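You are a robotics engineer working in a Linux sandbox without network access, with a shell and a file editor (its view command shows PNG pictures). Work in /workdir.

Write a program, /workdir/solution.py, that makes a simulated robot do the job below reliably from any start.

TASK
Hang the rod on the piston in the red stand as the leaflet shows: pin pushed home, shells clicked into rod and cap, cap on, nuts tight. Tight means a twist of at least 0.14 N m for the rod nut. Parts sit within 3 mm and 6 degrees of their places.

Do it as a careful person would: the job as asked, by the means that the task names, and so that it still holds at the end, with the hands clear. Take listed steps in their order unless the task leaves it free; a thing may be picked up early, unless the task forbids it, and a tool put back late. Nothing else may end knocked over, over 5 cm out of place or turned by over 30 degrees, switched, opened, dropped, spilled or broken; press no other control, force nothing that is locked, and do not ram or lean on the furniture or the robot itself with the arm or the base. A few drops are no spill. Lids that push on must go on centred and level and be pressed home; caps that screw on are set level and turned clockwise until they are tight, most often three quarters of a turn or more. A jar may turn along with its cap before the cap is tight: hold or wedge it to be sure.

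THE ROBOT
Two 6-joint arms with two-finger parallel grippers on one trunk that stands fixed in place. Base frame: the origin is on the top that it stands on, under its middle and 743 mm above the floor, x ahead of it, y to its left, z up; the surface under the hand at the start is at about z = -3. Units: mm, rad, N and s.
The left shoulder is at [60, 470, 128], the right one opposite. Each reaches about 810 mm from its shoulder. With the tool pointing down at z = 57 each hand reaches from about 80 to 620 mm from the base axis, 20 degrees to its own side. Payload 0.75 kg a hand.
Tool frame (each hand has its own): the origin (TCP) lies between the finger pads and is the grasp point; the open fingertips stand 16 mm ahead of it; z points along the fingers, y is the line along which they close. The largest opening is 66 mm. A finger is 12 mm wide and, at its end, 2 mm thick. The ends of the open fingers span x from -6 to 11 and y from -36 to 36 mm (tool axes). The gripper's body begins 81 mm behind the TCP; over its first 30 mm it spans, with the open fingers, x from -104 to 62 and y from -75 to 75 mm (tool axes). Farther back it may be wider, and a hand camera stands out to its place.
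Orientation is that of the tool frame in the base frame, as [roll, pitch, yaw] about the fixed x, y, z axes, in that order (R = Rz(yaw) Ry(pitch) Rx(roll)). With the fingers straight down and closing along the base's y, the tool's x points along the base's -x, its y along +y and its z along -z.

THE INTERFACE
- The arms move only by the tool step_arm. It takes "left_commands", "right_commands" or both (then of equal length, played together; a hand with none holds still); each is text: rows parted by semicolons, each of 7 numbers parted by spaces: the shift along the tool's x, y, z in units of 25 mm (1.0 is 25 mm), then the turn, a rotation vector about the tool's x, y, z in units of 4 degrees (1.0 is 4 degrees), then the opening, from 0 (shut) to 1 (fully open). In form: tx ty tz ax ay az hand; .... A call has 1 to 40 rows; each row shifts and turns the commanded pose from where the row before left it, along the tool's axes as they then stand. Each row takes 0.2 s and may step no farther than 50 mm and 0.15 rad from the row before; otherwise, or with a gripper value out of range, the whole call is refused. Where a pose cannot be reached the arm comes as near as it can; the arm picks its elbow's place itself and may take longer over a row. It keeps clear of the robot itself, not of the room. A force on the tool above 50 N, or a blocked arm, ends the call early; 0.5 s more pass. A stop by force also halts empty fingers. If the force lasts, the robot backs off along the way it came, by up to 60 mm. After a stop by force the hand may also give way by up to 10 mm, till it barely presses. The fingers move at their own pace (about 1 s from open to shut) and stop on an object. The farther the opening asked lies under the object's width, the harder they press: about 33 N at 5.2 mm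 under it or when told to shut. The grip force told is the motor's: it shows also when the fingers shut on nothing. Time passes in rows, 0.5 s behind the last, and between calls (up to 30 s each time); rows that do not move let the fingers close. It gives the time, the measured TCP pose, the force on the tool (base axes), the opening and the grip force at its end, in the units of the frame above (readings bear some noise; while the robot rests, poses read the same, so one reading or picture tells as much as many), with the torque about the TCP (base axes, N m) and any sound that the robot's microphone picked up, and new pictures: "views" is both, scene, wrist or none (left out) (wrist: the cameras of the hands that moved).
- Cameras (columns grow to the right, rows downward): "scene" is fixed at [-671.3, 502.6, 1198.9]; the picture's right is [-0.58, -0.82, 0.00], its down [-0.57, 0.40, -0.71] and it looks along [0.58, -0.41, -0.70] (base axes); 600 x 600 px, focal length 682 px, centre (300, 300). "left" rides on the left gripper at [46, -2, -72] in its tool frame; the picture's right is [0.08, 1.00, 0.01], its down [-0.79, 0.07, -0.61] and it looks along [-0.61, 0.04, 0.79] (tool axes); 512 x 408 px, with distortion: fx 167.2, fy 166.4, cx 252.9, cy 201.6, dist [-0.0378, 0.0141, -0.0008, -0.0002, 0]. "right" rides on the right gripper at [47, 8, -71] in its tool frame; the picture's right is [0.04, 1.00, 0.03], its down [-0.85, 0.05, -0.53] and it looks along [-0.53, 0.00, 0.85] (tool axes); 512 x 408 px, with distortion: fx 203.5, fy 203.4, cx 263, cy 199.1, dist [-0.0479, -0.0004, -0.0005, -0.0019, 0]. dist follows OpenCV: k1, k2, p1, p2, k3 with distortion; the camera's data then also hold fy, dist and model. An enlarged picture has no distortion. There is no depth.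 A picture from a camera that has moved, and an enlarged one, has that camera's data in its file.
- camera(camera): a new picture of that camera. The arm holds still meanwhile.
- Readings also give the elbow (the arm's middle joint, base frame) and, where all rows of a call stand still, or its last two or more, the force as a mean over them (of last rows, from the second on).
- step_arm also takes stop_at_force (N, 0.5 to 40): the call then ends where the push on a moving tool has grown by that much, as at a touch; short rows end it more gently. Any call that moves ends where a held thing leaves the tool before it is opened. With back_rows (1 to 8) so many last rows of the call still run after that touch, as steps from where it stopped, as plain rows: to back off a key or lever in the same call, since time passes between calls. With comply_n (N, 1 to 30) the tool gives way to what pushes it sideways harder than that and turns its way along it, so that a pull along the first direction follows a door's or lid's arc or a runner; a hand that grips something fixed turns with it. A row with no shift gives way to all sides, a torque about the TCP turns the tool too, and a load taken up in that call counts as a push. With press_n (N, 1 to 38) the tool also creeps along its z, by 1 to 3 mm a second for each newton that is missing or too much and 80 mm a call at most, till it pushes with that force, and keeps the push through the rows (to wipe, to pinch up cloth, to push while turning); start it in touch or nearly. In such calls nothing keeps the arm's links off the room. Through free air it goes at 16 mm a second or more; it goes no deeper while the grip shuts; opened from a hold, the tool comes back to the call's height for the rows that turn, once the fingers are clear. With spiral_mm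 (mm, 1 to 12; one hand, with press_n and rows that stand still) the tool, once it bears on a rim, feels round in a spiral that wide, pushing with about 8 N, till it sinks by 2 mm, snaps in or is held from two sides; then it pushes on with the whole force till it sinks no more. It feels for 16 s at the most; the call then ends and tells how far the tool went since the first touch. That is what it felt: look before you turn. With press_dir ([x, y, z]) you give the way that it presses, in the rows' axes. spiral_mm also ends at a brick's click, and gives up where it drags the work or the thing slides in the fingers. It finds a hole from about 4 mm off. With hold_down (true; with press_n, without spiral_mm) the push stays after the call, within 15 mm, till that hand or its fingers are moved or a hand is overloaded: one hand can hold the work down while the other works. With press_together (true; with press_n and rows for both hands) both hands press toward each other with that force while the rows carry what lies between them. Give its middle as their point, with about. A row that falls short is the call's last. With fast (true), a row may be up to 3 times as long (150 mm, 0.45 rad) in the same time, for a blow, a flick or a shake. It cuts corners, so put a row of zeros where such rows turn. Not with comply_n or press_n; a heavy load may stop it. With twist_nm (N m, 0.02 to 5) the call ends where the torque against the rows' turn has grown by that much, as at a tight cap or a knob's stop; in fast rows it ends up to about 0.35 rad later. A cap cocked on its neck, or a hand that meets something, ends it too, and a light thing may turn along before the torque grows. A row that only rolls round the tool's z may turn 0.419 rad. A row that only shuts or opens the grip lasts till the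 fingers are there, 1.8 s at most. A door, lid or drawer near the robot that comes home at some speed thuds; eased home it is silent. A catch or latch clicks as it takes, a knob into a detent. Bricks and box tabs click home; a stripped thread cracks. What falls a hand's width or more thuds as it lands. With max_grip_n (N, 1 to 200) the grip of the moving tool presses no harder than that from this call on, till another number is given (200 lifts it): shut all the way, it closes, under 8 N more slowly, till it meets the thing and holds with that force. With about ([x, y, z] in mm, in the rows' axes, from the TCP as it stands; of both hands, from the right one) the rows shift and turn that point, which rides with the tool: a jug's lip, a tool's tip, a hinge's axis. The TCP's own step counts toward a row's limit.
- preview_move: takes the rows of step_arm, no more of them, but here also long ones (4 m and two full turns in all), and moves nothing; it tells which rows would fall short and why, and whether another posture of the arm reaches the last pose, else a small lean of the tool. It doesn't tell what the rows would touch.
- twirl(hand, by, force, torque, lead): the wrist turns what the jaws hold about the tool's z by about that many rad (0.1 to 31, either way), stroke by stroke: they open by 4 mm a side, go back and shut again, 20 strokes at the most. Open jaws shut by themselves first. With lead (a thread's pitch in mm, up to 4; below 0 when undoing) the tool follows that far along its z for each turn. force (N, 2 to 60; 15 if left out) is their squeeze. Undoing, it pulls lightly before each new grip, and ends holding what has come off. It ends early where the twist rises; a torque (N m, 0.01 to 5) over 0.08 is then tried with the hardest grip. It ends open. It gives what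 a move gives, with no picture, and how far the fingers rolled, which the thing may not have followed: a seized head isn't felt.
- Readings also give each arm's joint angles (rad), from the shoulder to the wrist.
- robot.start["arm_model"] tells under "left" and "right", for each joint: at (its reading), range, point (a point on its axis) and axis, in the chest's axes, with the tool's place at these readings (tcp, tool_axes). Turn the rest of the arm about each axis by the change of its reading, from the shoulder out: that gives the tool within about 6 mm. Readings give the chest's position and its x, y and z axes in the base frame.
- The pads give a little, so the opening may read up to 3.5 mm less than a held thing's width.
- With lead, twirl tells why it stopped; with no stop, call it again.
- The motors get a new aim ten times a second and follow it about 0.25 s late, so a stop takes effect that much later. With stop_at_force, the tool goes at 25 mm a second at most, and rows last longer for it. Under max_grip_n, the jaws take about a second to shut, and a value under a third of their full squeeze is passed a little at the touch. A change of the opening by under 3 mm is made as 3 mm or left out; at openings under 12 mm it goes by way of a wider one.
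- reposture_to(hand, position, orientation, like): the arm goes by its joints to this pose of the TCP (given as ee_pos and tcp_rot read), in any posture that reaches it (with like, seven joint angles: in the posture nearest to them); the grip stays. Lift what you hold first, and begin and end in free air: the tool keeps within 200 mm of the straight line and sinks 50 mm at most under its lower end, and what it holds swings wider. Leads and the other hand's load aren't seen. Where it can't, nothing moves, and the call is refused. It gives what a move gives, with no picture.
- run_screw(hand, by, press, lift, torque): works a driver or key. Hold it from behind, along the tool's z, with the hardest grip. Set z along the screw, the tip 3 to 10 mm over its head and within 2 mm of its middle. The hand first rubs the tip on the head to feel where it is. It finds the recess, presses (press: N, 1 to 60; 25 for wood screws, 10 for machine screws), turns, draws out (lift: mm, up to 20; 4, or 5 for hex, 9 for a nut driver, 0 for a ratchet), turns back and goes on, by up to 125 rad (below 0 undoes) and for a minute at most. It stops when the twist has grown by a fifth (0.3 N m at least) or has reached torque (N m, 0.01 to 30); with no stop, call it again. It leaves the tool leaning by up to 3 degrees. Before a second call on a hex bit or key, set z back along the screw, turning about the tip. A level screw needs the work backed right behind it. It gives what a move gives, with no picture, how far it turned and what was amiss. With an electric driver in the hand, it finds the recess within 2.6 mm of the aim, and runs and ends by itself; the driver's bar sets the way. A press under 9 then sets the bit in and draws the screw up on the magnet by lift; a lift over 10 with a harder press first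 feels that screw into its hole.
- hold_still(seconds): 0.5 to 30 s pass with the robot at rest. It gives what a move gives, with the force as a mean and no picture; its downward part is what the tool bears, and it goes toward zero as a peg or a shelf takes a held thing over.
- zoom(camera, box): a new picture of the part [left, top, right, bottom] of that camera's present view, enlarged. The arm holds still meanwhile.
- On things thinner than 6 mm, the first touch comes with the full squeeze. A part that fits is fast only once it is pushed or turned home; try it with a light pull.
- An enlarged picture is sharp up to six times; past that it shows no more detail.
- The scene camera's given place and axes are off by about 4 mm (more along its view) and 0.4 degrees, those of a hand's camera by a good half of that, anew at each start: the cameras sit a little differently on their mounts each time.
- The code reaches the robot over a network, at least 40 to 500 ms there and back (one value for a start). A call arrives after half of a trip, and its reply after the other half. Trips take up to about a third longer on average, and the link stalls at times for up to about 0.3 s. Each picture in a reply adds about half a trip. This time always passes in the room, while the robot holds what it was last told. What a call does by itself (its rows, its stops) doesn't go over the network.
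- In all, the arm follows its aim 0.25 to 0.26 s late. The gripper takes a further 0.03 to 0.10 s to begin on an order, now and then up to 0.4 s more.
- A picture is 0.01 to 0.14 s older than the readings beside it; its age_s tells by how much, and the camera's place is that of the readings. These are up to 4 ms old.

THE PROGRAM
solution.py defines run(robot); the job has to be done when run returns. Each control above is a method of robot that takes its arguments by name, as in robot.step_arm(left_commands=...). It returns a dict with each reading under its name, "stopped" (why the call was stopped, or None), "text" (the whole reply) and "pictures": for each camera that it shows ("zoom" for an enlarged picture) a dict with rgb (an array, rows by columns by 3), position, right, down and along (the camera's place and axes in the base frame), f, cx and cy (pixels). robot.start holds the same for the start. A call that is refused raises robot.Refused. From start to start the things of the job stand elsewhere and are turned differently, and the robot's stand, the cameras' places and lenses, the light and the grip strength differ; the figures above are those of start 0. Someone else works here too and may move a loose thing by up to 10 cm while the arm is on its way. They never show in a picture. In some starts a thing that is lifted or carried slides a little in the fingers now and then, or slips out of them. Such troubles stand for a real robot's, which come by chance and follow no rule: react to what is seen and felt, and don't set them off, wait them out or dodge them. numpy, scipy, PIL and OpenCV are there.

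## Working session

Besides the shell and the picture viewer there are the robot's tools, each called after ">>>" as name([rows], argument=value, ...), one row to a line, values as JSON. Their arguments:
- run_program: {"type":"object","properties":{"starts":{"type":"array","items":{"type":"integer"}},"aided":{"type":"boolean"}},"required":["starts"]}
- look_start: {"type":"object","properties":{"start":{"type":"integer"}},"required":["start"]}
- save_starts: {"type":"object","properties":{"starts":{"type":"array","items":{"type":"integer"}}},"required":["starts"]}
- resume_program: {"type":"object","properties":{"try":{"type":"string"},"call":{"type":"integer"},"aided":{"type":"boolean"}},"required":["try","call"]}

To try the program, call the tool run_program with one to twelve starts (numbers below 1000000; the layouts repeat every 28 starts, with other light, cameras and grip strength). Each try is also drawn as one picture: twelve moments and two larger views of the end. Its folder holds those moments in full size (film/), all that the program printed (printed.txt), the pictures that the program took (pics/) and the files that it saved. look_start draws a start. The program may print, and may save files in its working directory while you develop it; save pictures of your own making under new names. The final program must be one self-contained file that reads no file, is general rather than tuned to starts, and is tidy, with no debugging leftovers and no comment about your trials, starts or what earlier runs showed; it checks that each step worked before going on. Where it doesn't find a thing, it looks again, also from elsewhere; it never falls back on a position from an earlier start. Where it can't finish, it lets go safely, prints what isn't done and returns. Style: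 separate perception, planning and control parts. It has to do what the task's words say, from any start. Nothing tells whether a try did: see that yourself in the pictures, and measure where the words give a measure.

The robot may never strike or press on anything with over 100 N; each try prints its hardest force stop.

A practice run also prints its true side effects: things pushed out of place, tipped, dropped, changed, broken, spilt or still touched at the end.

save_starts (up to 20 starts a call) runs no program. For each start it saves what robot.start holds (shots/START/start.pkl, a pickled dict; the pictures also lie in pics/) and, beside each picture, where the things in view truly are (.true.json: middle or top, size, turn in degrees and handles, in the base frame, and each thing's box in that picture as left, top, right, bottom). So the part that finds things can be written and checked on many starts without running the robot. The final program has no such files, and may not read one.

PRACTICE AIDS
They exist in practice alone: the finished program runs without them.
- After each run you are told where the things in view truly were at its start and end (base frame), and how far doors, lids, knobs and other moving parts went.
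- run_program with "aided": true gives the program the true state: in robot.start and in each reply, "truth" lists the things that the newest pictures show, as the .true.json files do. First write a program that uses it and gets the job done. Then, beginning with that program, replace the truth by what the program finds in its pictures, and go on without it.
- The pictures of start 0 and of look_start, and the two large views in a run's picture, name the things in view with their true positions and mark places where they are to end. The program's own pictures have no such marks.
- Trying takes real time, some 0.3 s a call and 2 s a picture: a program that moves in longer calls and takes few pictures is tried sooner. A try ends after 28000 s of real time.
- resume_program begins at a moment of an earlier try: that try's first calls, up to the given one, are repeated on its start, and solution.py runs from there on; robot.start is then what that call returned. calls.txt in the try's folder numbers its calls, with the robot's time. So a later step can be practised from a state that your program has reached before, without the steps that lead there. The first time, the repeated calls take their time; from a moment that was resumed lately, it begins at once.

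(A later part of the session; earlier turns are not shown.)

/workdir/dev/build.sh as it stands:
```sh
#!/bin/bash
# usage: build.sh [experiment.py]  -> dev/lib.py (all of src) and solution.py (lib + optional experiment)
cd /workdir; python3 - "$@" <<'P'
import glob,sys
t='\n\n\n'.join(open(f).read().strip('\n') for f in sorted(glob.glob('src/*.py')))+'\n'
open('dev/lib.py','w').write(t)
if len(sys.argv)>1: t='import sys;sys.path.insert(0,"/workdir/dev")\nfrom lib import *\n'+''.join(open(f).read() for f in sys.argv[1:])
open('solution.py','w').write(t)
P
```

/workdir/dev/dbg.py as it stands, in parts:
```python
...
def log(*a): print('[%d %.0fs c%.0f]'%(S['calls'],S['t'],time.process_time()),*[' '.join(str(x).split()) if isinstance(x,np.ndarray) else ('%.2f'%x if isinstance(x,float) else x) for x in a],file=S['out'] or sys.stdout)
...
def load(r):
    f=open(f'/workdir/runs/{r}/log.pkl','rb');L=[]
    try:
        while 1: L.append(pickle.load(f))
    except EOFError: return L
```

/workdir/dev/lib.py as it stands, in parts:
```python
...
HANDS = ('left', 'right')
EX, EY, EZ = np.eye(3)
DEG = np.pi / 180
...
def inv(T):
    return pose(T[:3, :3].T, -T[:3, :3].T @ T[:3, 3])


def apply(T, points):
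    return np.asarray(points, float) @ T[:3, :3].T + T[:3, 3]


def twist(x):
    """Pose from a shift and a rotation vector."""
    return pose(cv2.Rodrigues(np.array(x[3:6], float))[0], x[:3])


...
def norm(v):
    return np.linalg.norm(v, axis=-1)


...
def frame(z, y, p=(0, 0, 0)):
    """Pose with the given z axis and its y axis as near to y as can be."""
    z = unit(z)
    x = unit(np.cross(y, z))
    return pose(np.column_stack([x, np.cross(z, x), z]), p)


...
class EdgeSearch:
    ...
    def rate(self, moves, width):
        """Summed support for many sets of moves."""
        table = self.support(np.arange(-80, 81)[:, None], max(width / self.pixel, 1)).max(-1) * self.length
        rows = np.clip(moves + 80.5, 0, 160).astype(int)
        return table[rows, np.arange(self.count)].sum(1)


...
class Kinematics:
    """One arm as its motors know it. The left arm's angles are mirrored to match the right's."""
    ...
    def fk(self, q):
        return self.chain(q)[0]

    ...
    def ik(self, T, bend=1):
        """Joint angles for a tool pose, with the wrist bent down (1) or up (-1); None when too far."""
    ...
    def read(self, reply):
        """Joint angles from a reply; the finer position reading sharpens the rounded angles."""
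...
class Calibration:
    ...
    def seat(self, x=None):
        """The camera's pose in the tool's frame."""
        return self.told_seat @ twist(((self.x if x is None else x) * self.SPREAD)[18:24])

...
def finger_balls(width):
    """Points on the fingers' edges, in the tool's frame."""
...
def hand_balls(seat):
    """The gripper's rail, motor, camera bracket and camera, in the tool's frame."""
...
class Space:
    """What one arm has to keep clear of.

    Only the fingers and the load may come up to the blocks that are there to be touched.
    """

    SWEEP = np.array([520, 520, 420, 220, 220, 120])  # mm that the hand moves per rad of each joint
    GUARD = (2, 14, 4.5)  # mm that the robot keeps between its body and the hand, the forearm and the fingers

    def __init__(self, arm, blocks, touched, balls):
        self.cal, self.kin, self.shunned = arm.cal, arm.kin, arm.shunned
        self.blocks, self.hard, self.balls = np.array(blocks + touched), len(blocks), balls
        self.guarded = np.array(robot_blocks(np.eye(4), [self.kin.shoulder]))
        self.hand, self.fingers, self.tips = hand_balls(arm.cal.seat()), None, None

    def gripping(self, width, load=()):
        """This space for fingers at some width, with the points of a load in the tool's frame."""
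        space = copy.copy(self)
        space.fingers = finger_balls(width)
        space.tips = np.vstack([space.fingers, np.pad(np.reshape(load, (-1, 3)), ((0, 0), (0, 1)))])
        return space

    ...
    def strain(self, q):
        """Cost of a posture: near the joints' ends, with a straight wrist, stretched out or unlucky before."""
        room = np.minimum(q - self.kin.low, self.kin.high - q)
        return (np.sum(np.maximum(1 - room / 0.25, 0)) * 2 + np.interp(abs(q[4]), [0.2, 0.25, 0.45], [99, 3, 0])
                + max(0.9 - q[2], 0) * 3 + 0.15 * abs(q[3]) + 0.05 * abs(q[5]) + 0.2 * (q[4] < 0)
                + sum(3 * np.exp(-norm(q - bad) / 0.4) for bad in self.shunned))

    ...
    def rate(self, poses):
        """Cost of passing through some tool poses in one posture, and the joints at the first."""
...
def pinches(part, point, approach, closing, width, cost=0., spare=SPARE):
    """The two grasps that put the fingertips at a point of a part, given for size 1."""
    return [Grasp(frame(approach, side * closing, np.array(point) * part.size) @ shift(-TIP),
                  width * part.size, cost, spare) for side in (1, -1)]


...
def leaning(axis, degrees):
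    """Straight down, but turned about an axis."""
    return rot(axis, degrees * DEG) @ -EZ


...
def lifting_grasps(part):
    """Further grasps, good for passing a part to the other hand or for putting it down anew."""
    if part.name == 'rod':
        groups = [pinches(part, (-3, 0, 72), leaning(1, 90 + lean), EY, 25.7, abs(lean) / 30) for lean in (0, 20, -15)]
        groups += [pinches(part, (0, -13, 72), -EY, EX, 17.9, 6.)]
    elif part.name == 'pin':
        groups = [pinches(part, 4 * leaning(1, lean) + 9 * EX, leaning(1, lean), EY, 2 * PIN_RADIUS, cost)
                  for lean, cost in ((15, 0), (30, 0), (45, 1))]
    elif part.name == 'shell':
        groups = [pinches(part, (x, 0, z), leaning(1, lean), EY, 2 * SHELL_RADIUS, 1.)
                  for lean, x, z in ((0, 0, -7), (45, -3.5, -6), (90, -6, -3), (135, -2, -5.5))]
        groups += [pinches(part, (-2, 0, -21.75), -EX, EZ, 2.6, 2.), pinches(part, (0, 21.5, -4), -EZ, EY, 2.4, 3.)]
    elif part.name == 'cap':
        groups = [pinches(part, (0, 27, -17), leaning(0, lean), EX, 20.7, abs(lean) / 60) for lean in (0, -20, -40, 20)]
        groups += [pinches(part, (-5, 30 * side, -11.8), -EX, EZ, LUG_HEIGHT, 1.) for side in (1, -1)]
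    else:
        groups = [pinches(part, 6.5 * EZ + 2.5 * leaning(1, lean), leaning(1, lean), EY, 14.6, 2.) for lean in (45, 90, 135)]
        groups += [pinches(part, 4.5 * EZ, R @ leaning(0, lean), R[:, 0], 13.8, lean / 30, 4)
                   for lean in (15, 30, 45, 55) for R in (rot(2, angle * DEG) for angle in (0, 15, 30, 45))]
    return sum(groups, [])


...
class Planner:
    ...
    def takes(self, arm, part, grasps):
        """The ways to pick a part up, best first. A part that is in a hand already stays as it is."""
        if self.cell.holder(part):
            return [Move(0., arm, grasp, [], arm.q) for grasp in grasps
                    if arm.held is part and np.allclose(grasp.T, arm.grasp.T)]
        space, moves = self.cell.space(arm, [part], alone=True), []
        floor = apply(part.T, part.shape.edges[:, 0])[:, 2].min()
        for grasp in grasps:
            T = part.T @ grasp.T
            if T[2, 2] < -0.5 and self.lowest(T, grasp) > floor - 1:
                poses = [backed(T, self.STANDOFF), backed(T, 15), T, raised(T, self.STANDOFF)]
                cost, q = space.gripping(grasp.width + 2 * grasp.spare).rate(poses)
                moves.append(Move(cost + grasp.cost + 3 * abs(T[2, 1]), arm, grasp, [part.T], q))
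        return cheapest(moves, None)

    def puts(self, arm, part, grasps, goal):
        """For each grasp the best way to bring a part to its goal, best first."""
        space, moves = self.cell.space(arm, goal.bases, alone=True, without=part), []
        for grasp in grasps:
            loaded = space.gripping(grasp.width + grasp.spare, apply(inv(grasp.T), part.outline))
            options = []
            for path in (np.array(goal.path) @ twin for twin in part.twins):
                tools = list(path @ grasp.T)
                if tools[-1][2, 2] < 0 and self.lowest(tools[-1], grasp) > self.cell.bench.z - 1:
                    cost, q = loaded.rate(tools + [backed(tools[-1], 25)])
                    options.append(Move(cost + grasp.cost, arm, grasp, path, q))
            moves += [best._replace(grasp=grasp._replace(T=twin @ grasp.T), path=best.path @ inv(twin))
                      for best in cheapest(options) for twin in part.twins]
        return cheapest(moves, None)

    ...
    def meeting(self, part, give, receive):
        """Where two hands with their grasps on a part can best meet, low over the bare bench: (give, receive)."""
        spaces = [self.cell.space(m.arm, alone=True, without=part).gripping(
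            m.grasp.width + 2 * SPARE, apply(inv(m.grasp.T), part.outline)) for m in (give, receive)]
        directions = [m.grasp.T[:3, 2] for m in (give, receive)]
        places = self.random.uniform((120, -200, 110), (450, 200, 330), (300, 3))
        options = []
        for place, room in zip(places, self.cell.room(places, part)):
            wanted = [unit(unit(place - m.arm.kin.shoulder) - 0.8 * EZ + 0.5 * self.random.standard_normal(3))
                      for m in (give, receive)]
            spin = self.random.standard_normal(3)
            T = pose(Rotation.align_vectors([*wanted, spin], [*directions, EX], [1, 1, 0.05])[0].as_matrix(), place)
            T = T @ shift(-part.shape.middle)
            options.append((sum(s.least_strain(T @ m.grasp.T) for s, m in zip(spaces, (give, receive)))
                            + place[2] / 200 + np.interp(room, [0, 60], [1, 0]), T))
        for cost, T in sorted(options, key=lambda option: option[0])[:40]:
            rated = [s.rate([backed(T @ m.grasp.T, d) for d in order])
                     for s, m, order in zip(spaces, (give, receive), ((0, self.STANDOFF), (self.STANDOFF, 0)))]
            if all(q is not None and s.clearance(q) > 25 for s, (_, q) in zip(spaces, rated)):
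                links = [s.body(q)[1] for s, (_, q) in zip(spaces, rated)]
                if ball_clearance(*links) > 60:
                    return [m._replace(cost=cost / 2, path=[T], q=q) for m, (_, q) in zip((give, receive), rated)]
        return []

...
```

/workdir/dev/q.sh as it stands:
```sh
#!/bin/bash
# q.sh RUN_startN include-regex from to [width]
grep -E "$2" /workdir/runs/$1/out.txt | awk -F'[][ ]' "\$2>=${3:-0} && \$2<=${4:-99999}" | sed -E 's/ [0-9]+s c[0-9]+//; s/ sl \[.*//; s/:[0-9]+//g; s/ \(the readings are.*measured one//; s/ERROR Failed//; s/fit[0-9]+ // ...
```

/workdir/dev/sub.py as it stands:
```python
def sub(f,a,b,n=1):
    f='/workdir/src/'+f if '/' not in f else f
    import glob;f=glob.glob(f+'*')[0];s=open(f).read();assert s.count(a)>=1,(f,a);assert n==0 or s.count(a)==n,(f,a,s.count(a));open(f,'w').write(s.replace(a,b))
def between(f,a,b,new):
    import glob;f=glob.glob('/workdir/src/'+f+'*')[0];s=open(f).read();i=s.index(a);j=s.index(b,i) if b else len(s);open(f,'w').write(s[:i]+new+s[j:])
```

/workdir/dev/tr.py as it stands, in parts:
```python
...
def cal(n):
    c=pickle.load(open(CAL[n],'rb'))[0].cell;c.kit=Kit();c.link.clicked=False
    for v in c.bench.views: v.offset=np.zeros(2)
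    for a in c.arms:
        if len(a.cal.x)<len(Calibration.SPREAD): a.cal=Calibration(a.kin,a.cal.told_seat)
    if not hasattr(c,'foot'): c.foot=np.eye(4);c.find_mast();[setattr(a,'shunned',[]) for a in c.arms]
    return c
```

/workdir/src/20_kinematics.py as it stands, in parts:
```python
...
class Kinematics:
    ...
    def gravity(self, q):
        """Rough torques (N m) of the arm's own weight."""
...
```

```bash
cd /workdir; dev/q.sh 057_start243 'travel|ERROR|grip|push|sight|RELOC' 335 600 175
```

```text
[336] travel right [ 0.71 0.6 1.25 0.01 0.98 -0.32] [490. -94. 73.]
[340] sight rod sc 0.59 [-0.04 -0.06 0.18 -0.06 -0.06 -0.03]
[343] sight rod sc 0.57 [ 0.07 -0.06 0.05 0.02 0.01 0.06]
[346] push right 2 missing -0.16 e 0.00 err [ 0.23 0. -0.12] deg 0.03 F [-7.6, -7.4, 1.0]
[347] grip rod right dw -0.11
[351] travel right [ 0.65 0.05 2.6 -0.77 -0.9 -0.65] [ 311. -167. 116.]
[354] travel left [-1.22 0.37 1.45 0.19 0.46 2.32] [284. -89. 179.]
[359] sight rod sc 0.50 [ 0.61 -0. 0.25 0.16 -0.92 -0.11]
[363] sight rod sc 0.47 [ 0.24 0.22 0.33 -0. 0.01 0.01]
[366] push left 1 missing -0.57 e 0.00 err [ 0.66 -1.05 0.56] deg 0.34 F [-1.4, 5.9, 0.7]
[367] grip rod left dw 0.09
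[371] travel left [-1.37 0.34 1.12 -0.06 1.42 0.12] [154. -23. 227.]
[373] travel right [ 1.39 -0.06 2.79 0.01 -0.84 2.05] [ 147. -128. 104.]
[378] ('the left arm cannot move straight there') line < slide < hover < insert < hang_rod < attempt
[382] travel left [-1.37 0.33 1.12 -0.07 1.42 0.12] [153. -22. 231.]
[386] travel right [0.81 0.59 1.47 0.82 1.71 1.82] [233. -74. 112.]
[390] ('the left arm cannot move straight there') line < slide < hover < insert < hang_rod < attempt
[394] travel right [-0. -0.35 1.45 0. 1.86 0.01] [ 321. -460. 373.]
[395] travel left [-1.37 0.33 1.12 -0.07 1.42 0.12] [153. -22. 234.]
[398] travel right [ 1.84 -0.19 2.28 -1.27 0.82 2.09] [102. -96. 170.]
[402] ('the left arm cannot move straight there') line < slide < hover < insert < hang_rod < attempt
[406] travel left [-1.66 -0.61 2.58 0.84 0.61 0.53] [121. 191. 158.]
[408] travel right [1.32 0.46 1.25 0.38 0.86 1.91] [156. 121. 187.]
[413] sight rod sc 0.47 [ 0. -0.07 0.48 -0.04 -0.22 0. ]
[417] sight rod sc 0.48 [-0.13 0.13 -0.21 0. 0.04 0.09]
[421] push right 1 missing -0.16 e 0.00 err [ 0.91 -0.04 -0.48] deg 0.11 F [-2.8, -10.6, -0.7]
[422] grip rod right dw -0.11
[426] travel right [ 0.86 0.8 0.92 -0.11 1.45 0.26] [430. -64. 52.]
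[436] push right 6 missing 1.91 e 2.00 err [0.12 1.39 1.91] deg 0.74 F [7.5, 10.2, 3.8]
[439] RELOCATED rod [429.07 -63.34 3.41]
[440] travel right [ 0.86 0.77 0.89 -0.11 1.48 0.25] [433. -62. 79.]
[444] sight rod sc 0.56 [ 0.27 0.19 0.1 -0.08 -0.31 0.16]
[447] sight rod sc 0.55 [ 0.12 0.13 0.3 0.03 -0.03 0. ]
[449] push right 1 missing -1.96 e 0.00 err [-1.2 -1.4 -1.97] deg 0.63 F [-4.4, -5.8, 0.8]
[450] grip rod right dw 0.19
[452] travel right [0.49 0.15 2. 0.9 0.74 0.14] [ 406. -173. 116.]
[454] travel left [-1.27 0.55 1.39 1.24 0.47 -2.4 ] [ 335. -114. 156.]
[459] sight rod sc 0.49 [ 0.1 -0.18 0.02 -0.01 0.18 -0.06]
[463] sight rod sc 0.50 [-0.14 0.11 -0.12 -0. 0.02 0.06]
[467] push left 1 missing 0.10 e 0.00 err [-0.5 -1.23 1.15] deg 0.32 F [-3.5, 9.8, 1.2]
[468] grip rod left dw 0.09
[472] ('the left arm stopped: stopped in row 5 (left hand): the force on the tool passed its limit at 50 N') check < send < follow < traverse < travel < convey < acquire < fet
[475] ('the left arm stopped: stopped in row 6 (left hand): the arm was blocked; the commanded pose is now the measured one') check < send < follow < traverse < travel < conve
[478] ('the left arm stopped: stopped in row 6 (left hand): the arm was blocked; the commanded pose is now the measured one') check < send < follow < traverse < travel < conve
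[482] travel left [-1.36 0.14 1.51 -0.12 0.99 -2.97] [148. -14. 214.]
[485] travel right [ 2.03 0.11 2.41 -1.69 1.07 -0.9 ] [ 79. -101. 102.]
[490] ('the rod is not where it should be') measure < align < hang_rod < attempt
[493] travel left [-0.71 -0.21 2.38 -1.34 0.59 0.4 ] [261. 154. 144.]
[495] travel right [ 1.23 0.41 1.32 0.01 0.77 -1.01] [257. 88. 180.]
[500] sight rod sc 0.10 [-1.82 -2.97 -3.66 0.59 0.62 -3.41]
[500] sight rod sc 0.11 [ 0.58 -6.66 -4.61 -8.87 -1.21 -0.51]
[500] sight rod sc 0.12 [-1.42 -3.03 0.78 -3.8 0.66 -1.77]
[500] sight rod sc 0.13 [ 0.31 -6.31 -4.19 -18.37 -0.75 -0.29]
[500] sight rod sc 0.15 [ 0.31 -0.04 1.07 -2.28 0.37 1.91]
[500] ('the rod is not where it should be') measure < sight < hand_over < acquire < relocate < arrange < fetch < present < hang_rod < attempt
[503] travel right [-0. -0.35 1.46 0. 1.84 -0.01] [ 323. -460. 370.]
[506] travel left [-0.99 0.54 1.96 -0.28 -0.92 -0.85] [411. 11. 104.]
[507] travel right [ 0.92 0.34 1.4 -0.18 0.86 1.19] [415. -42. 178.]
[512] sight rod sc 0.10 [-1.49 0.48 2.1 -1.93 0.37 -0.9 ]
[512] sight rod sc 0.12 [ 3.49 -5.5 4.48 -10.24 -5.38 -0.37]
[512] sight rod sc 0.12 [ 0.13 0.05 -0.04 -0.1 0.22 0.28]
[512] sight rod sc 0.27 [ -1.97 -15.21 0.63 -25.5 -4.42 0.69]
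[512] sight rod sc 0.52 [ 2.04 2.87 0.98 -5.14 4.19 0.18]
[516] sight rod sc 0.50 [-0.29 0.08 -0.04 -0.03 0.03 0.07]
[521] push right 2 missing 0.19 e 0.00 err [0.03 0.47 0.48] deg 0.22 F [2.1, 2.6, 1.9]
[522] grip rod right dw -0.11
[528] travel left [-0. -0.35 1.45 -0. 1.85 0. ] [313. 476. 369.]
[529] travel right [ 0.94 0.53 1.42 -0.11 1.23 1.36] [350. -92. 50.]
[551] push right 13 missing 2.71 e 2.00 err [-0.51 0.17 2.71] deg 0.17 F [-6.1, -7.4, 0.1]
[554] RELOCATED rod [346.9 -88.4 4.21]
[555] travel right [ 0.95 0.49 1.38 -0.11 1.29 1.36] [350. -89. 78.]
[559] sight rod sc 0.52 [ 0.61 0.49 -0.08 0.15 0.29 -0.21]
[562] sight rod sc 0.52 [ 0.23 -0.06 -0.1 0.02 -0.04 -0.03]
[567] push right 3 missing -1.58 e 0.82 err [-1.1 -0.58 -1.59] deg 0.28 F [-4.9, -5.1, -0.2]
[568] grip rod right dw -0.11
[570] travel right [1.14 0.55 1.3 0.02 0.58 1.2 ] [325. 100. 130.]
[572] travel left [-1.44 -0.06 2.6 2.06 0.97 -0.32] [247. 155. 136.]
[577] sight rod sc 0.52 [ 0.5 0.04 0.21 0.22 -0.04 -0.09]
[581] sight rod sc 0.50 [ 0.38 -0.14 0.02 -0.01 0.02 0.07]
[584] push left 1 missing -0.15 e 0.00 err [0.71 0.63 0.29] deg 0.25 F [-2.4, 4.3, 1.1]
[585] grip rod left dw 0.09
[589] travel right [-0.02 -0.36 1.47 0.01 1.83 -0.01] [ 321. -462. 370.]
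[590] travel left [-1.35 0.15 1.46 -0.11 1.01 0.15] [154. -18. 228.]
[593] travel right [ 2.04 0.39 2.16 -1.72 1.29 0.63] [ 69. -49. 94.]
[598] ('the left arm cannot move straight there') line < slide < hover < insert < hang_rod < attempt
```

```bash
cd /workdir; dev/q.sh 057_start243 '.' 373 378 175; dev/q.sh 057_start243 '.' 593 598 175;  dev/q.sh 057_start243 '.' 467 482 130 | grep -v '>>'; dev/q.sh 057_start243 'travel|ERROR|push|STUD' 270 330 130; cd dev;  PYTHONPATH=.:$PYTHONPATH python3 - <<'P'
from dbg import *
for n,c,k,r in load('057_start243'):
    if 467<=c<=482 and n=='step_arm': print(c,[x[0] for x in k],len(list(k.values())[0].split(';')),r['left_ee_pos'],r['left_wrist_force'],r['left_width'],r['right_ee_pos'],r['right_wrist_force'],r['right_width'])
P
```

```text
[373] travel right [ 1.39 -0.06 2.79 0.01 -0.84 2.05] [ 147. -128. 104.]
[378] measure_base stand sc 0.43 [ 0.01 0.02 -0. -0.02 0. -0. ]
[378] measure_base piston sc 0.48 [-0.03 0.06 -0. 0.01 0.01 0.04]
[378] align rod sc 0.42 [ 0.12 -0.1 -0.3 -0.01 0.01 0.05]
[378] align rod sc 0.42 [ 0.12 -0.1 -0.3 -0.01 0.01 0.05]
[378] align rod sc 0.42 [ 0. -0.01 0.02 -0. -0. 0.01]
[378] align rod sc 0.42 [ 0.12 -0.11 -0.27 -0.01 0.01 0.07]
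[378] align rod sc 0.43 [-0.01 0.01 -0.04 0.01 -0. -0.02]
[378] align rod in piston [ 0.63 0.23 127.27 0.07 -1.31 180. ] w 20.50
[378] ('the left arm cannot move straight there') line < slide < hover < insert < hang_rod < attempt
[378]    TRUTH rod[  1  -1 160] y0 t1
[593] travel right [ 2.04 0.39 2.16 -1.72 1.29 0.63] [ 69. -49. 94.]
[598] measure_base stand sc 0.41 [ 0. 0.02 -0.02 -0. -0. -0. ]
[598] measure_base piston sc 0.47 [-0.15 0.15 -0. 0.04 -0.02 -0.14]
[598] align rod sc 0.46 [ 0.23 1.03 -0.12 0.08 -0.21 -0.12]
[598] align rod in piston [ 1.57 0.6 129.65 -0.21 0.89 -179.93] w 20.50
[598] ('the left arm cannot move straight there') line < slide < hover < insert < hang_rod < attempt
[598]    TRUTH rod[  1  -1 163] y0 t1
[467] push left 1 missing 0.10 e 0.00 err [-0.5 -1.23 1.15] deg 0.32 F [-3.5, 9.8, 1.2]
[468] grip rod left dw 0.09
[472] ('the left arm stopped: stopped in row 5 (left hand): the force on the tool passed its limit at 50 N') check < send < follow
[472]    TRUTH 
[475] ('the left arm stopped: stopped in row 6 (left hand): the arm was blocked; the commanded pose is now the measured one') chec
[475]    TRUTH 
[478] ('the left arm stopped: stopped in row 6 (left hand): the arm was blocked; the commanded pose is now the measured one') chec
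[478]    TRUTH 
[482] travel left [-1.36 0.14 1.51 -0.12 0.99 -2.97] [148. -14. 214.]
[283] push right 3 missing 0.09 e 1.50 err [-0.81 0.27 0.41] deg 0.44 F [0.9, -0.5, 1.4]
[289] travel right [ 1.37 0.3 1.02 -0.11 1.86 -0.3 ] [155. -51. 277.]
[290] STUD 7.10
[295] travel left [ 0.01 -0.36 1.47 -0.01 1.84 0.01] [313. 476. 367.]
[296] travel right [ 0.85 0.5 0.88 -0.11 1.79 -0.82] [ 390. -112. 226.]
[314] push right 18 missing 153.64 e 10.00 err [ -1.73 1.8 153.64] deg 0.90 F [0.3, 2.4, 11.6]
[318] travel right [0.6 0.17 1.78 0.38 0.95 0.8 ] [ 392. -164. 134.]
[323] travel right [ 1.06 0.21 1.65 -0.43 1.03 1.16] [ 340. -100. 142.]
[326] travel right [0.34 0.46 1.58 0.72 1.32 0.97] [ 436. -199. 98.]
[329] travel right [ 0.29 0.15 2.02 0.94 1.03 -0.66] [ 397. -226. 118.]
467 ['l'] 2 [378.6, -153.3, 122.7] [-3.5, 9.8, 1.2] 32.5 [395.1, -174.3, 102.9] [7.6, 5.3, -9.1] 25.4
468 ['l'] 3 [379.6, -152.7, 122.2] [-2.8, 7.6, 1.6] 20.5 [395.5, -174.7, 103.3] [8.0, 6.1, -9.1] 25.4
469 ['r'] 4 [379.5, -152.8, 121.5] [-3.4, 6.3, 0.5] 20.5 [395.3, -174.8, 102.9] [2.7, 2.2, -5.5] 25.4
470 ['r'] 3 [379.9, -151.5, 111.9] [-1.8, 5.6, -0.1] 20.5 [395.1, -174.8, 102.8] [0.9, -0.9, -4.1] 37.5
471 ['r'] 12 [380.4, -151.4, 109.7] [-1.3, 4.9, -0.1] 20.5 [386.3, -217.8, 148.1] [5.3, 3.0, -1.2] 37.2
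472 ['l'] 40 [344.3, -127.0, 50.1] [-3.4, 9.7, 0.3] 20.5 [386.4, -218.3, 147.8] [-2.5, -1.3, -0.9] 37.2
473 ['r'] 4 [348.1, -125.9, 49.4] [-3.9, 12.3, -0.3] 20.5 [386.5, -217.5, 148.9] [-2.1, -1.3, 0.6] 37.2
474 ['l'] 4 [351.2, -125.4, 48.7] [-4.2, 8.9, -0.2] 20.5 [386.5, -217.5, 148.9] [-1.7, -0.8, -0.3] 37.2
475 ['l'] 31 [336.7, -120.4, 39.1] [-0.1, -1.4, -0.1] 20.5 [386.4, -217.4, 148.9] [-2.1, -0.8, 0.1] 37.2
476 ['r'] 4 [338.8, -120.7, 38.8] [0.1, -1.0, 0.9] 20.5 [385.9, -216.6, 149.4] [-1.0, -0.7, -0.6] 37.2
477 ['l'] 4 [339.7, -120.0, 37.9] [-1.3, 3.3, -0.4] 20.5 [385.9, -216.6, 149.4] [-0.8, 0.2, 0.4] 37.2
478 ['l'] 40 [344.1, -116.6, 68.5] [0.9, -1.2, -0.1] 20.5 [385.9, -216.4, 149.6] [-0.4, 0.8, -0.7] 37.2
479 ['r'] 4 [344.2, -116.7, 68.4] [0.5, -0.8, -0.1] 20.5 [386.1, -216.4, 149.6] [0.8, 0.5, 1.0] 37.2
480 ['l'] 4 [344.2, -116.6, 68.2] [0.0, -0.5, 0.5] 20.5 [386.1, -216.4, 149.6] [0.0, 0.3, 1.4] 37.2
481 ['l'] 33 [349.2, -18.7, 43.3] [-3.6, 8.7, 0.7] 20.5 [386.1, -216.4, 149.6] [-1.6, -0.3, -0.1] 37.2
482 ['l'] 18 [146.3, -19.0, 218.7] [3.7, -10.5, -4.2] 20.5 [386.1, -216.4, 149.6] [-1.2, -0.3, 0.1] 37.2
```

```bash
cd /workdir; sed -n '/def route/,$p' src/22_space.py; sed -n '/^def eased/,/^$/p' src/2*.py
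```

```text
    def route(self, start, goal):
        """Corners of a clear path through joint space, with ample room if there is such a path."""
        try:
            return self.route_with(start, goal, 22)
        except Failed:
            return self.route_with(start, goal, 10)

    def route_with(self, start, goal, margin):
        """Corners of a path that leaves so many mm of room; it needs less close to its ends."""
        ends = [(q, self.clearances(q) - 3) for q in (start, goal)]

        def reach(a, b):
            """The farthest clear point on the way from a to b."""
            length, done, last = max(norm((b - a) * self.SWEEP), 1e-6), 0., a
            while True:
                q = b if done >= length else a + (b - a) * done / length
                needed = np.minimum(*[room + 0.1 * norm((q - end) * self.SWEEP) for end, room in ends])
                spare = np.min(self.clearances(q) - np.minimum(needed, margin))
                if spare < 0:
                    return last
                if q is b:
                    return b
                done, last = done + max(spare, 7), q if abs(q[4]) > 0.2 else last

        route, ahead = [start], self.connect(start, goal, reach)
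        while len(ahead) > 1:
            skip = next(i for i in range(len(ahead) - 1, 0, -1) if i == 1 or reach(ahead[0], ahead[i]) is ahead[i])
            ahead = ahead[skip:]
            route.append(ahead[0])
        return route

    def connect(self, start, goal, reach):
        """Grows a tree of clear moves from each end until the two meet."""
        if reach(start, goal) is goal:
            return [start, goal]
        random = np.random.default_rng(len(self.shunned))
        trees = [[start]], [[goal]]
        for attempt in range(240):
            near, far = trees[attempt % 2], trees[1 - attempt % 2]
            if attempt < 6:
                end = near[0][0]
                aim = self.cal.reading(shift(EZ * 50 * (1 + attempt // 2)) @ self.cal.tool(end), np.sign(end[4]))
            else:
                aim = start + (goal - start) * random.random() - np.array([0, 0.5, 0.1, 0, 0, 0]) * random.random()
                aim = aim + random.standard_normal(6) * (0.1 + attempt / 200)
            if not self.kin.within_limits(aim, 0.1) or abs(aim[4]) < 0.2:
                continue
            grown = []
            for tree in (near, far):
                branch = min(tree, key=lambda path: norm((path[-1] - aim) * self.SWEEP))
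                aim = reach(branch[-1], aim)
                grown.append(branch + [aim])
                tree.append(grown[-1])
            if grown[0][-1] is grown[1][-1]:
                path = grown[0] + grown[1][-2::-1]
                return path if path[0] is start else path[::-1]
        raise Failed(f'the {self.kin.hand} arm finds no clear way')


def eased(route):
    """Rows of joint angles along a route, slow at each corner."""
    rows = []
    for a, b in zip(route, route[1:]):
        count = int(max(norm((b - a) * Space.SWEEP) / 34, np.abs(b - a).max() / 0.1)) + 2
        t = np.linspace(0, 1, count + 1)[1:]
        rows += list(a + np.outer(0.35 * t + 0.65 * (1 - np.cos(np.pi * t)) / 2, b - a))
    return rows
def eased(route):
    """Rows of joint angles along a route, slow at each corner."""
    rows = []
    for a, b in zip(route, route[1:]):
        count = int(max(norm((b - a) * Space.SWEEP) / 34, np.abs(b - a).max() / 0.1)) + 2
        t = np.linspace(0, 1, count + 1)[1:]
        rows += list(a + np.outer(0.35 * t + 0.65 * (1 - np.cos(np.pi * t)) / 2, b - a))
    return rows
SPARE = 6  # mm between each open finger and a part, as a rule
Grasp = namedtuple('Grasp', 'T width cost spare', defaults=[SPARE])  # T: the tool's pose in the part's frame
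```

```bash
cd /workdir/dev; cat > t38.py <<'P'
from dbg import *
L=load('057_start243');kin=Kinematics('left',L[0][3])
prev=None
for n,c,k,r in L:
    if n=='step_arm' and 'left_commands' in k:
        if c in (454,468,472,475,478,481,482):
            q=kin.read(r);T=kin.fk(q);print(c,'q',q,'p',T[:3,3].round(),'z',T[:3,2],'x',T[:3,0])
            if c in(472,478,481):
                C=kin.fk(kin.read(prev))
                for i,row in enumerate(k['left_commands'].split(';')):
                    C=C@twist(np.array(row.split()[:6],float)*np.repeat([25,4*DEG],3))
                    if i%4==3: print('     ',i,C[:3,3].round(),C[:3,2],kin.ik(C,1))
        prev=r
P
PYTHONPATH=.:$PYTHONPATH python3 t38.py; sed -n '/^def block_distances/,/^class Space/p' ../src/22_space.py | head -30
```

```text
454 q [-1.27  0.55  1.39  1.24  0.47 -2.4 ] p [ 334. -118.  157.] z [ 0.64 -0.62 -0.45] x [-0.75 -0.4  -0.52]
468 q [-1.21  0.76  1.13  1.14  0.44 -2.26] p [ 380. -153.  122.] z [ 0.65 -0.61 -0.45] x [-0.75 -0.41 -0.52]
472 q [-1.26  0.78  1.23  0.99  0.55 -2.25] p [ 344. -127.   50.] z [ 0.62 -0.49 -0.62] x [-0.79 -0.41 -0.46]
      3 [ 336. -128.  184.] [ 0.64 -0.58 -0.49] [-1.27  0.57  1.23  0.95  0.58 -2.22]
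      7 [292. -94. 224.] [ 0.61 -0.56 -0.57] [-1.33  0.39  1.33  0.79  0.7  -2.2 ]
      11 [320. -99. 341.] [ 0.66 -0.67 -0.33] [-1.28  0.33  1.2   0.88  0.61 -2.17]
      15 [332. -80. 458.] [ 0.68 -0.73 -0.08] [-1.25  0.26  1.07  0.96  0.53 -2.13]
      19 [333. -43. 562.] [ 0.67 -0.73  0.16] [-1.21  0.2   0.96  1.03  0.45 -2.09]
      23 [325. -29. 579.] [ 0.66 -0.73  0.17] [-1.21  0.16  0.96  0.98  0.46 -2.15]
      27 [315. -44. 508.] [ 0.65 -0.75 -0.07] [-1.24  0.15  1.06  0.77  0.57 -2.33]
      31 [291. -52. 433.] [ 0.58 -0.75 -0.32] [-1.27  0.14  1.17  0.55  0.68 -2.5 ]
      35 [250. -50. 358.] [ 0.43 -0.71 -0.55] [-1.3   0.12  1.28  0.31  0.8  -2.67]
      39 [203. -38. 298.] [ 0.24 -0.64 -0.73] [-1.33  0.11  1.38  0.1   0.9  -2.82]
475 q [-1.26  0.78  1.22  0.84  0.58 -2.26] p [ 337. -120.   39.] z [ 0.58 -0.45 -0.68] x [-0.8  -0.49 -0.35]
478 q [-1.25  0.78  1.07  0.64  0.79 -1.97] p [ 344. -117.   69.] z [ 0.57 -0.36 -0.74] x [-0.8  -0.45 -0.39]
      3 [ 348. -123.  160.] [ 0.6  -0.46 -0.65] [-1.25  0.66  1.03  0.64  0.8  -1.97]
      7 [ 323. -129.  248.] [ 0.58 -0.55 -0.6 ] [-1.28  0.56  0.95  0.55  0.84 -1.91]
      11 [ 285. -130.  352.] [ 0.55 -0.71 -0.44] [-1.32  0.43  0.93  0.54  0.78 -2.03]
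      15 [ 246. -112.  451.] [ 0.5  -0.82 -0.27] [-1.37  0.3   0.91  0.52  0.72 -2.14]
      19 [209. -78. 540.] [ 0.44 -0.89 -0.09] [-1.41  0.18  0.89  0.5   0.66 -2.25]
      23 [171. -24. 630.] [ 0.37 -0.92  0.11] [-1.45  0.05  0.86  0.48  0.6  -2.36]
      27 [184. -63. 505.] [ 0.35 -0.91 -0.23] [-1.42  0.09  1.04  0.33  0.71 -2.53]
      31 [183. -68. 406.] [ 0.28 -0.83 -0.49] [-1.39  0.1   1.19  0.18  0.8  -2.67]
      35 [173. -53. 313.] [ 0.17 -0.69 -0.7 ] [-1.37  0.12  1.33  0.04  0.9  -2.82]
      39 [157. -26. 238.] [ 0.04 -0.53 -0.85] [-1.35  0.14  1.46 -0.1   0.99 -2.96]
481 q [-1.09  0.57  1.45  0.25  0.7  -1.38] p [349. -19.  43.] z [ 0.34 -0.3  -0.89] x [-0.94 -0.18 -0.29]
      3 [351. -92.  84.] [ 0.52 -0.36 -0.77] [-1.21  0.69  1.17  0.54  0.77 -1.82]
      7 [354. -52. 101.] [ 0.43 -0.37 -0.82] [-1.14  0.54  1.33  0.36  0.73 -1.57]
      11 [350.   1. 122.] [ 0.34 -0.41 -0.85] [-1.05  0.36  1.54  0.13  0.69 -1.24]
      15 [337.  59. 144.] [ 0.26 -0.49 -0.83] [-0.95  0.15  1.77 -0.12  0.64 -0.88]
      19 [318. 115. 161.] [ 0.23 -0.57 -0.79] [-0.85 -0.05  2.01 -0.37  0.59 -0.52]
      23 [299. 162. 169.] [ 0.25 -0.63 -0.73] [-0.77 -0.24  2.22 -0.59  0.54 -0.21]
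      27 [284. 197. 169.] [ 0.29 -0.67 -0.68] [-0.7  -0.38  2.38 -0.75  0.5   0.02]
      31 [275. 217. 167.] [ 0.33 -0.69 -0.65] [-0.66 -0.47  2.48 -0.84  0.47  0.17]
482 q [-1.36  0.14  1.51 -0.12  0.99 -2.97] p [146. -19. 219.] z [ 0.   -0.49 -0.87] x [ 0.09 -0.87  0.49]
def block_distances(blocks, balls):
    """Clearance between each ball (x, y, z, radius) and each block."""
    frames = blocks[:, :12].reshape(-1, 4)
    d = np.abs(balls[:, :3] @ frames[:, :3].T + frames[:, 3]).reshape(len(balls), -1, 3) - blocks[:, 12:15]

    def join(a, b):
        return np.where((a > 0) & (b > 0), np.sqrt(a * a + b * b), np.maximum(a, b))
    return join(join(d[..., 0], d[..., 1]) - blocks[:, 15], d[..., 2]) - balls[:, 3:]


def ball_clearance(a, b):
    return np.min(cdist(a[:, :3], b[:, :3]) - a[:, 3:] - b[:, 3], initial=1000)


def placed(T, balls):
    return np.column_stack([apply(T, balls[:, :3]), balls[:, 3]])


def finger_balls(width):
    """Points on the fingers' edges, in the tool's frame."""
    z = np.array([15.35, 8, 0, -9, -19, -30, -42, -55])
    xs = [np.interp(z, [-50, -34, 15.35], x) for x in ([-27, -20.5, -1.6], [0, 0, 3.5], [28.5, 19, 8.5])]
    inner, outer = 0.1 * (15.35 - z), np.interp(z, [-55, -33, 15.35], [27.5, 24, 1.5])
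    lines = [(xs[0], inner), (xs[2], inner)] + [(x, outer) for x in xs]
    return np.vstack([np.column_stack([x, side * (width / 2 + y), z, (15.35 - z) / 25])
                      for side in (-1, 1) for x, y in lines])


def hand_balls(seat):
    """The gripper's rail, motor, camera bracket and camera, in the tool's frame."""
```

```bash
cd /workdir; sed -n '/def gravity/,/^$/p' src/20_kinematics.py; cd dev; cat > t38.py <<'P'
from dbg import *
import os
rows=[];OK=[]
for f in sorted(glob.glob('/workdir/runs/04[2-8]*/log.pkl')+glob.glob('/workdir/runs/05[67]*/log.pkl')):
    run=f.split('/')[-2];L=load(run)
    for h in HANDS:
        try: kin=Kinematics(h,L[0][3])
        except Exception: continue
        prev=L[0][3]
        for n,c,k,r in L:
            if n=='step_arm' and h+'_commands' in k:
                q0,q=kin.read(prev),kin.read(r);g=abs(kin.gravity(q0)[1]);w=prev[h+'_width'];rad=norm((kin.fk(q0)[:3,3]-kin.shoulder)[:2])/1000
                if r['stopped'] and 'left the tool' not in r['stopped'] and len(k[h+'_commands'].split(';'))>7: print(run,c,h,'g %.1f %.1f'%(g,abs(kin.gravity(q)[1])),'r %.2f'%rad,'w',w,q,r['stopped'][8:60])
                elif q[1]<q0[1]-0.03: OK.append((g,rad,w,prev[h+'_finger_force'],run,c,h))
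            if h+'_width' in r: prev=r
OK.sort(reverse=True)
print([('%.1f'%o[0],o[2],o[4][-3:]) for o in OK[:25]])
print([('%.1f'%o[0],'%.2f'%o[1],o[2],o[4][-3:],o[5]) for o in OK if o[3]>15 and 19<o[2]<29 and o[5]<400][:25])
P
PYTHONPATH=.:$PYTHONPATH python3 t38.py
```

```text
    def gravity(self, q):
        """Rough torques (N m) of the arm's own weight."""
        T, points, axes = self.chain(q)
        links = ((0.79, points[1] + (points[2] - points[1]) * 0.87, 2),
                 (0.73, points[2] + (points[3] - points[2]) * 0.62, 3),
                 (0.95, points[3] + T[:3, 2] * 85 - T[:3, 0] * 8, 6))
        torque = np.zeros(6)
        for mass, centre, n in links:
            lever = (centre - points[:n]) * mass * 9.81e-3
            torque[:n] += lever[:, 0] * axes[:n, 1] - lever[:, 1] * axes[:n, 0]
        return torque

042_start87 276 left g 5.4 5.3 r 0.43 w 18.3 [-1.45  0.11  2.38  0.13 -0.3  -1.4 ] in row 7 (left hand): the force on the tool passed i
042_start88 204 right g 6.4 6.6 r 0.43 w 65.2 [ 1.18  0.15  1.57 -0.04  1.31  0.2 ] in row 5 (right hand): the force on the tool passed 
042_start88 209 right g 7.8 7.9 r 0.46 w 66.0 [ 1.18  0.36  1.28  0.02  1.56 -0.63] in row 9 (right hand): the force on the tool passed 
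042_start88 210 right g 7.9 4.8 r 0.45 w 65.6 [ 1.38 -0.12  2.   -0.31  0.76 -1.58] in row 16 (right hand): the force on the tool passed
042_start88 214 right g 6.1 6.9 r 0.40 w 65.6 [ 1.18  0.2   1.52 -0.03  1.45  0.78] in row 16 (right hand): the force on the tool passed
042_start88 215 right g 6.9 7.2 r 0.41 w 59.8 [ 1.26  0.26  1.4  -0.25  1.57  0.71] in row 6 (right hand): the force on the tool passed 
042_start88 216 right g 7.2 8.6 r 0.42 w 64.8 [ 1.38  0.53  1.01 -0.25  1.84  1.39] in row 10 (right hand): the force on the tool passed
042_start89 281 left g 6.2 5.8 r 0.47 w 17.7 [-1.58  0.21  2.32 -0.51 -0.44  1.89] in row 6 (left hand): the force on the tool passed i
048_start121 854 right g 7.4 6.6 r 0.44 w 21.8 [1.33 0.14 1.4  0.04 1.42 1.51] in row 18 (right hand): the force on the tool passed
057_start243 472 left g 10.4 10.1 r 0.70 w 20.5 [-1.26  0.78  1.23  0.99  0.55 -2.25] in row 5 (left hand): the force on the tool passed i
057_start243 475 left g 10.2 10.1 r 0.66 w 20.5 [-1.26  0.78  1.22  0.84  0.58 -2.26] in row 6 (left hand): the arm was blocked; the comma
057_start243 478 left g 10.1 10.3 r 0.65 w 20.5 [-1.25  0.78  1.07  0.64  0.79 -1.97] in row 6 (left hand): the arm was blocked; the comma
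057_start243 481 left g 10.3 9.0 r 0.65 w 20.5 [-1.09  0.57  1.45  0.25  0.7  -1.38] in row 12 (left hand): the force on the tool passed 
[('11.7', 65.9, 't87'), ('11.6', 66.0, 't84'), ('11.5', 65.9, 't87'), ('11.4', 65.9, 't87'), ('11.3', 65.9, 't87'), ('11.3', 66.0, '152'), ('11.3', 66.0, 't84'), ('11.3', 65.9, 't87'), ('11.2', 16.6, '105'), ('11.2', 65.9, 't87'), ('11.2', 16.6, '133'), ('11.1', 66.0, 't84'), ('11.1', 65.9, 't87'), ('11.1', 16.6, '133'), ('11.1', 65.9, 't87'), ('11.1', 65.7, 't95'), ('11.1', 65.9, 't87'), ('11.1', 65.9, 't87'), ('11.1', 65.9, 't87'), ('11.0', 65.9, 't87'), ('10.9', 33.2, 't87'), ('10.9', 18.6, 't85'), ('10.9', 66.0, '152'), ('10.9', 11.5, 't87'), ('10.8', 18.6, 't85')]
[('10.2', '0.64', 21.6, 't85', 103), ('10.1', '0.66', 20.5, '109', 104), ('9.9', '0.59', 25.1, '243', 348), ('9.9', '0.58', 25.1, '243', 349), ('9.8', '0.65', 21.4, '110', 105), ('9.8', '0.54', 24.1, '245', 302), ('9.7', '0.54', 24.1, '245', 303), ('9.7', '0.62', 20.9, '111', 143), ('9.6', '0.66', 22.0, '236', 338), ('9.6', '0.54', 20.7, '228', 196), ('9.5', '0.63', 21.8, '113', 105), ('9.5', '0.54', 20.7, '228', 198), ('9.5', '0.65', 20.5, '243', 371), ('9.5', '0.60', 19.5, '105', 109), ('9.5', '0.63', 21.6, 't85', 105), ('9.5', '0.59', 20.5, '103', 105), ('9.4', '0.56', 26.7, '236', 315), ('9.3', '0.61', 20.2, 't95', 104), ('9.3', '0.61', 20.2, 't95', 103), ('9.2', '0.56', 26.7, '236', 316), ('9.2', '0.61', 19.6, '133', 106), ('9.2', '0.60', 20.4, '129', 100), ('9.1', '0.59', 20.7, 't99', 105), ('8.9', '0.50', 20.7, '232', 195), ('8.8', '0.61', 20.5, 't89', 105)]
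```

```bash
cd /workdir/dev; cat > /tmp/p.py <<'P'
from sub import *
sub('22','''    GUARD = (2, 14, 4.5)''','''    SHOULDER_TORQUE = 11.2  # N m that the shoulder lifts with ease
    GUARD = (2, 14, 4.5)''')
sub('22','''        self.hand, self.fingers, self.tips = hand_balls(arm.cal.seat()), None, None
''','''        self.hand, self.fingers, self.tips, self.weight = hand_balls(arm.cal.seat()), None, None, 0.
''')
sub('22','''    def gripping(self, width, load=()):
        """This space for fingers at some width, with the points of a load in the tool's frame."""
        space = copy.copy(self)
        space.fingers = finger_balls(width)
''','''    def gripping(self, width, load=(), weight=0.):
        """This space for fingers at some width, with the points of a load in the tool's frame and its weight."""
        space = copy.copy(self)
        space.fingers, space.weight = finger_balls(width), weight
''')
sub('22','''        """Cost of a posture: near the joints' ends, with a straight wrist, stretched out or unlucky before."""
        room = np.minimum(q - self.kin.low, self.kin.high - q)
''','''        """Cost of a posture: near the joints' ends, with a straight wrist, stretched out, heavy or unlucky before."""
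        room = np.minimum(q - self.kin.low, self.kin.high - q)
''')
sub('22','''                + sum(3 * np.exp(''','''                + 6 * max(abs(self.kin.gravity(q, self.weight)[1]) - self.SHOULDER_TORQUE, 0)
                + sum(3 * np.exp(''')
sub('20','''    def gravity(self, q):
        """Rough torques (N m) of the arm's own weight."""''','''    def gravity(self, q, weight=0.):
        """Rough torques (N m) of the arm's own weight, and of a weight in the fingers."""''')
sub('20','''- T[:3, 0] * 8, 6))''','''- T[:3, 0] * 8, 6), (weight / 9.81, T[:3, 3], 6))''')
sub('24','''space.gripping(grasp.width + 2 * grasp.spare).rate(poses)''','''space.gripping(grasp.width + 2 * grasp.spare, weight=part.weight).rate(poses)''')
sub('24','''apply(inv(grasp.T), part.outline))''','''apply(inv(grasp.T), part.outline), part.weight)''')
sub('24','''apply(inv(m.grasp.T), part.outline)) for''','''apply(inv(m.grasp.T), part.outline), part.weight) for''')
sub('23','''        groups = [pinches(part, (-3, 0, 72), leaning(1, 90 + lean), EY, 25.7, abs(lean) / 30) for lean in (0, 20, -15)]
''','''        groups = [pinches(part, (-3, 0, 72), leaning(1, 90 + lean), EY, 25.7, cost)
                  for lean, cost in ((0, 0), (20, 0.7), (-15, 0.5), (40, 5), (-40, 5))]
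''')
P
PYTHONPATH=.:$PYTHONPATH python3 /tmp/p.py; cd ..; dev/build.sh dev/e11.py; cat dev/t17.py; cat dev/tr.py | tail -12
```

```text
from dbg import *
import tr
for n in map(int,sys.argv[1:]):
    c=tr.fake(n) if n<28 else tr.cal(n)
    if n>=28: c.bench.redraw();c.kit=pickle.load(open(f'/tmp/kit{n}.pkl','rb'));tr.set_truth(c,c.truth,c.foot[:3,3])
    else: c.bench.bare=np.ones(c.bench.SIZE[::-1],bool)
    j=Job.__new__(Job);j.cell=c;kit=j.kit=c.kit;j.hands=Handler(c);P=j.planner=j.hands.planner;k=kit.size;out=[];t0=time.time()
    def arrange(p,f):
        s=''
        for _ in range(4):
            cost=f();s+='%.0f'%cost
            if cost<P.FAIR: break
            ca,plan=P.detour(p,f)
            if ca+2>=cost: s+='!';break
            s+='(%.0f)'%total(plan);p.T=plan[-1].path[-1]
        return s
    def do(p,g,T=None,base=None):
        if p.T is None: out.append(p.name[:2]+'?')
        else:
            L=[]
            def f(): L[:]=P.delivery(p,g);return total(L)
            s=arrange(p,f);out.append(p.name[:2]+s+(''.join(m.arm.hand[0] for m in L[1::2])))
        p.found(g.path[-1] if T is None else T,base)
    do(kit.rod,from_above(kit.bore(),95*k,[kit.stand]))
    g=j.pin_goal(0);tail=np.pad(apply(g.path[0],kit.pin.outline),((0,0),(0,1)));d=block_distances(np.array(c.blocks([kit.pin,kit.stand])),tail).min()
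    if d<1: g=j.pin_goal(14*DEG);out.append('tilt')
    do(kit.pin,g,kit.bore())
    if kit.cap.T is None: continue
    for p in kit.loose: p.lost=p.T is None
    j.scout=type('S',(),dict(make_sure=lambda *a:0))
    do(j.choose(kit.shells,0,j.shell_goals()),j.shell_goals()[0],None,kit.rod)
    out.append('cap@'+arrange(kit.cap,j.shell_cost));do(kit.shells[1],j.shell_goals()[1],None,kit.cap)
    do(kit.cap,from_above(kit.rod.T@kit.big_end()@turn(0,np.pi),43,[kit.rod]),None,kit.rod)
    tops=[kit.rod.T@kit.stud(s) for s in (-1,1)];G=[j.nut_goal(s) for s in (-1,1)]
    for i in (0,1):
        nut=j.choose(kit.nuts,i,G);do(nut,G[i],raised(tops[i],-9),kit.rod);m=P.stroke(c.arms,nut,[kit.rod,kit.cap])
        out.append('[%s%d c%d]'%(m[0].arm.hand[0],15*len(m[0].path)-15,m[0].grasp.cost) if m else '[none]')
    print(n,'%ds'%(time.time()-t0),*out,flush=True)
    if c.kit.stand.T is None: c.kit.stand.T=shift([x,y,c.bench.z])@turn(2,a*DEG)
    c.kit.piston.found(c.kit.stand.T)
    return c
import glob
CAL={int(f.split('start')[1].split('/')[0]):f for r in ('014','027','029') for f in sorted(glob.glob(f'/workdir/runs/{r}_start*/ck_cal.pkl'))}
def cal(n):
    c=pickle.load(open(CAL[n],'rb'))[0].cell;c.kit=Kit();c.link.clicked=False
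    for v in c.bench.views: v.offset=np.zeros(2)
    for a in c.arms:
        if len(a.cal.x)<len(Calibration.SPREAD): a.cal=Calibration(a.kin,a.cal.told_seat)
    if not hasattr(c,'foot'): c.foot=np.eye(4);c.find_mast();[setattr(a,'shunned',[]) for a in c.arms]
    return c
```

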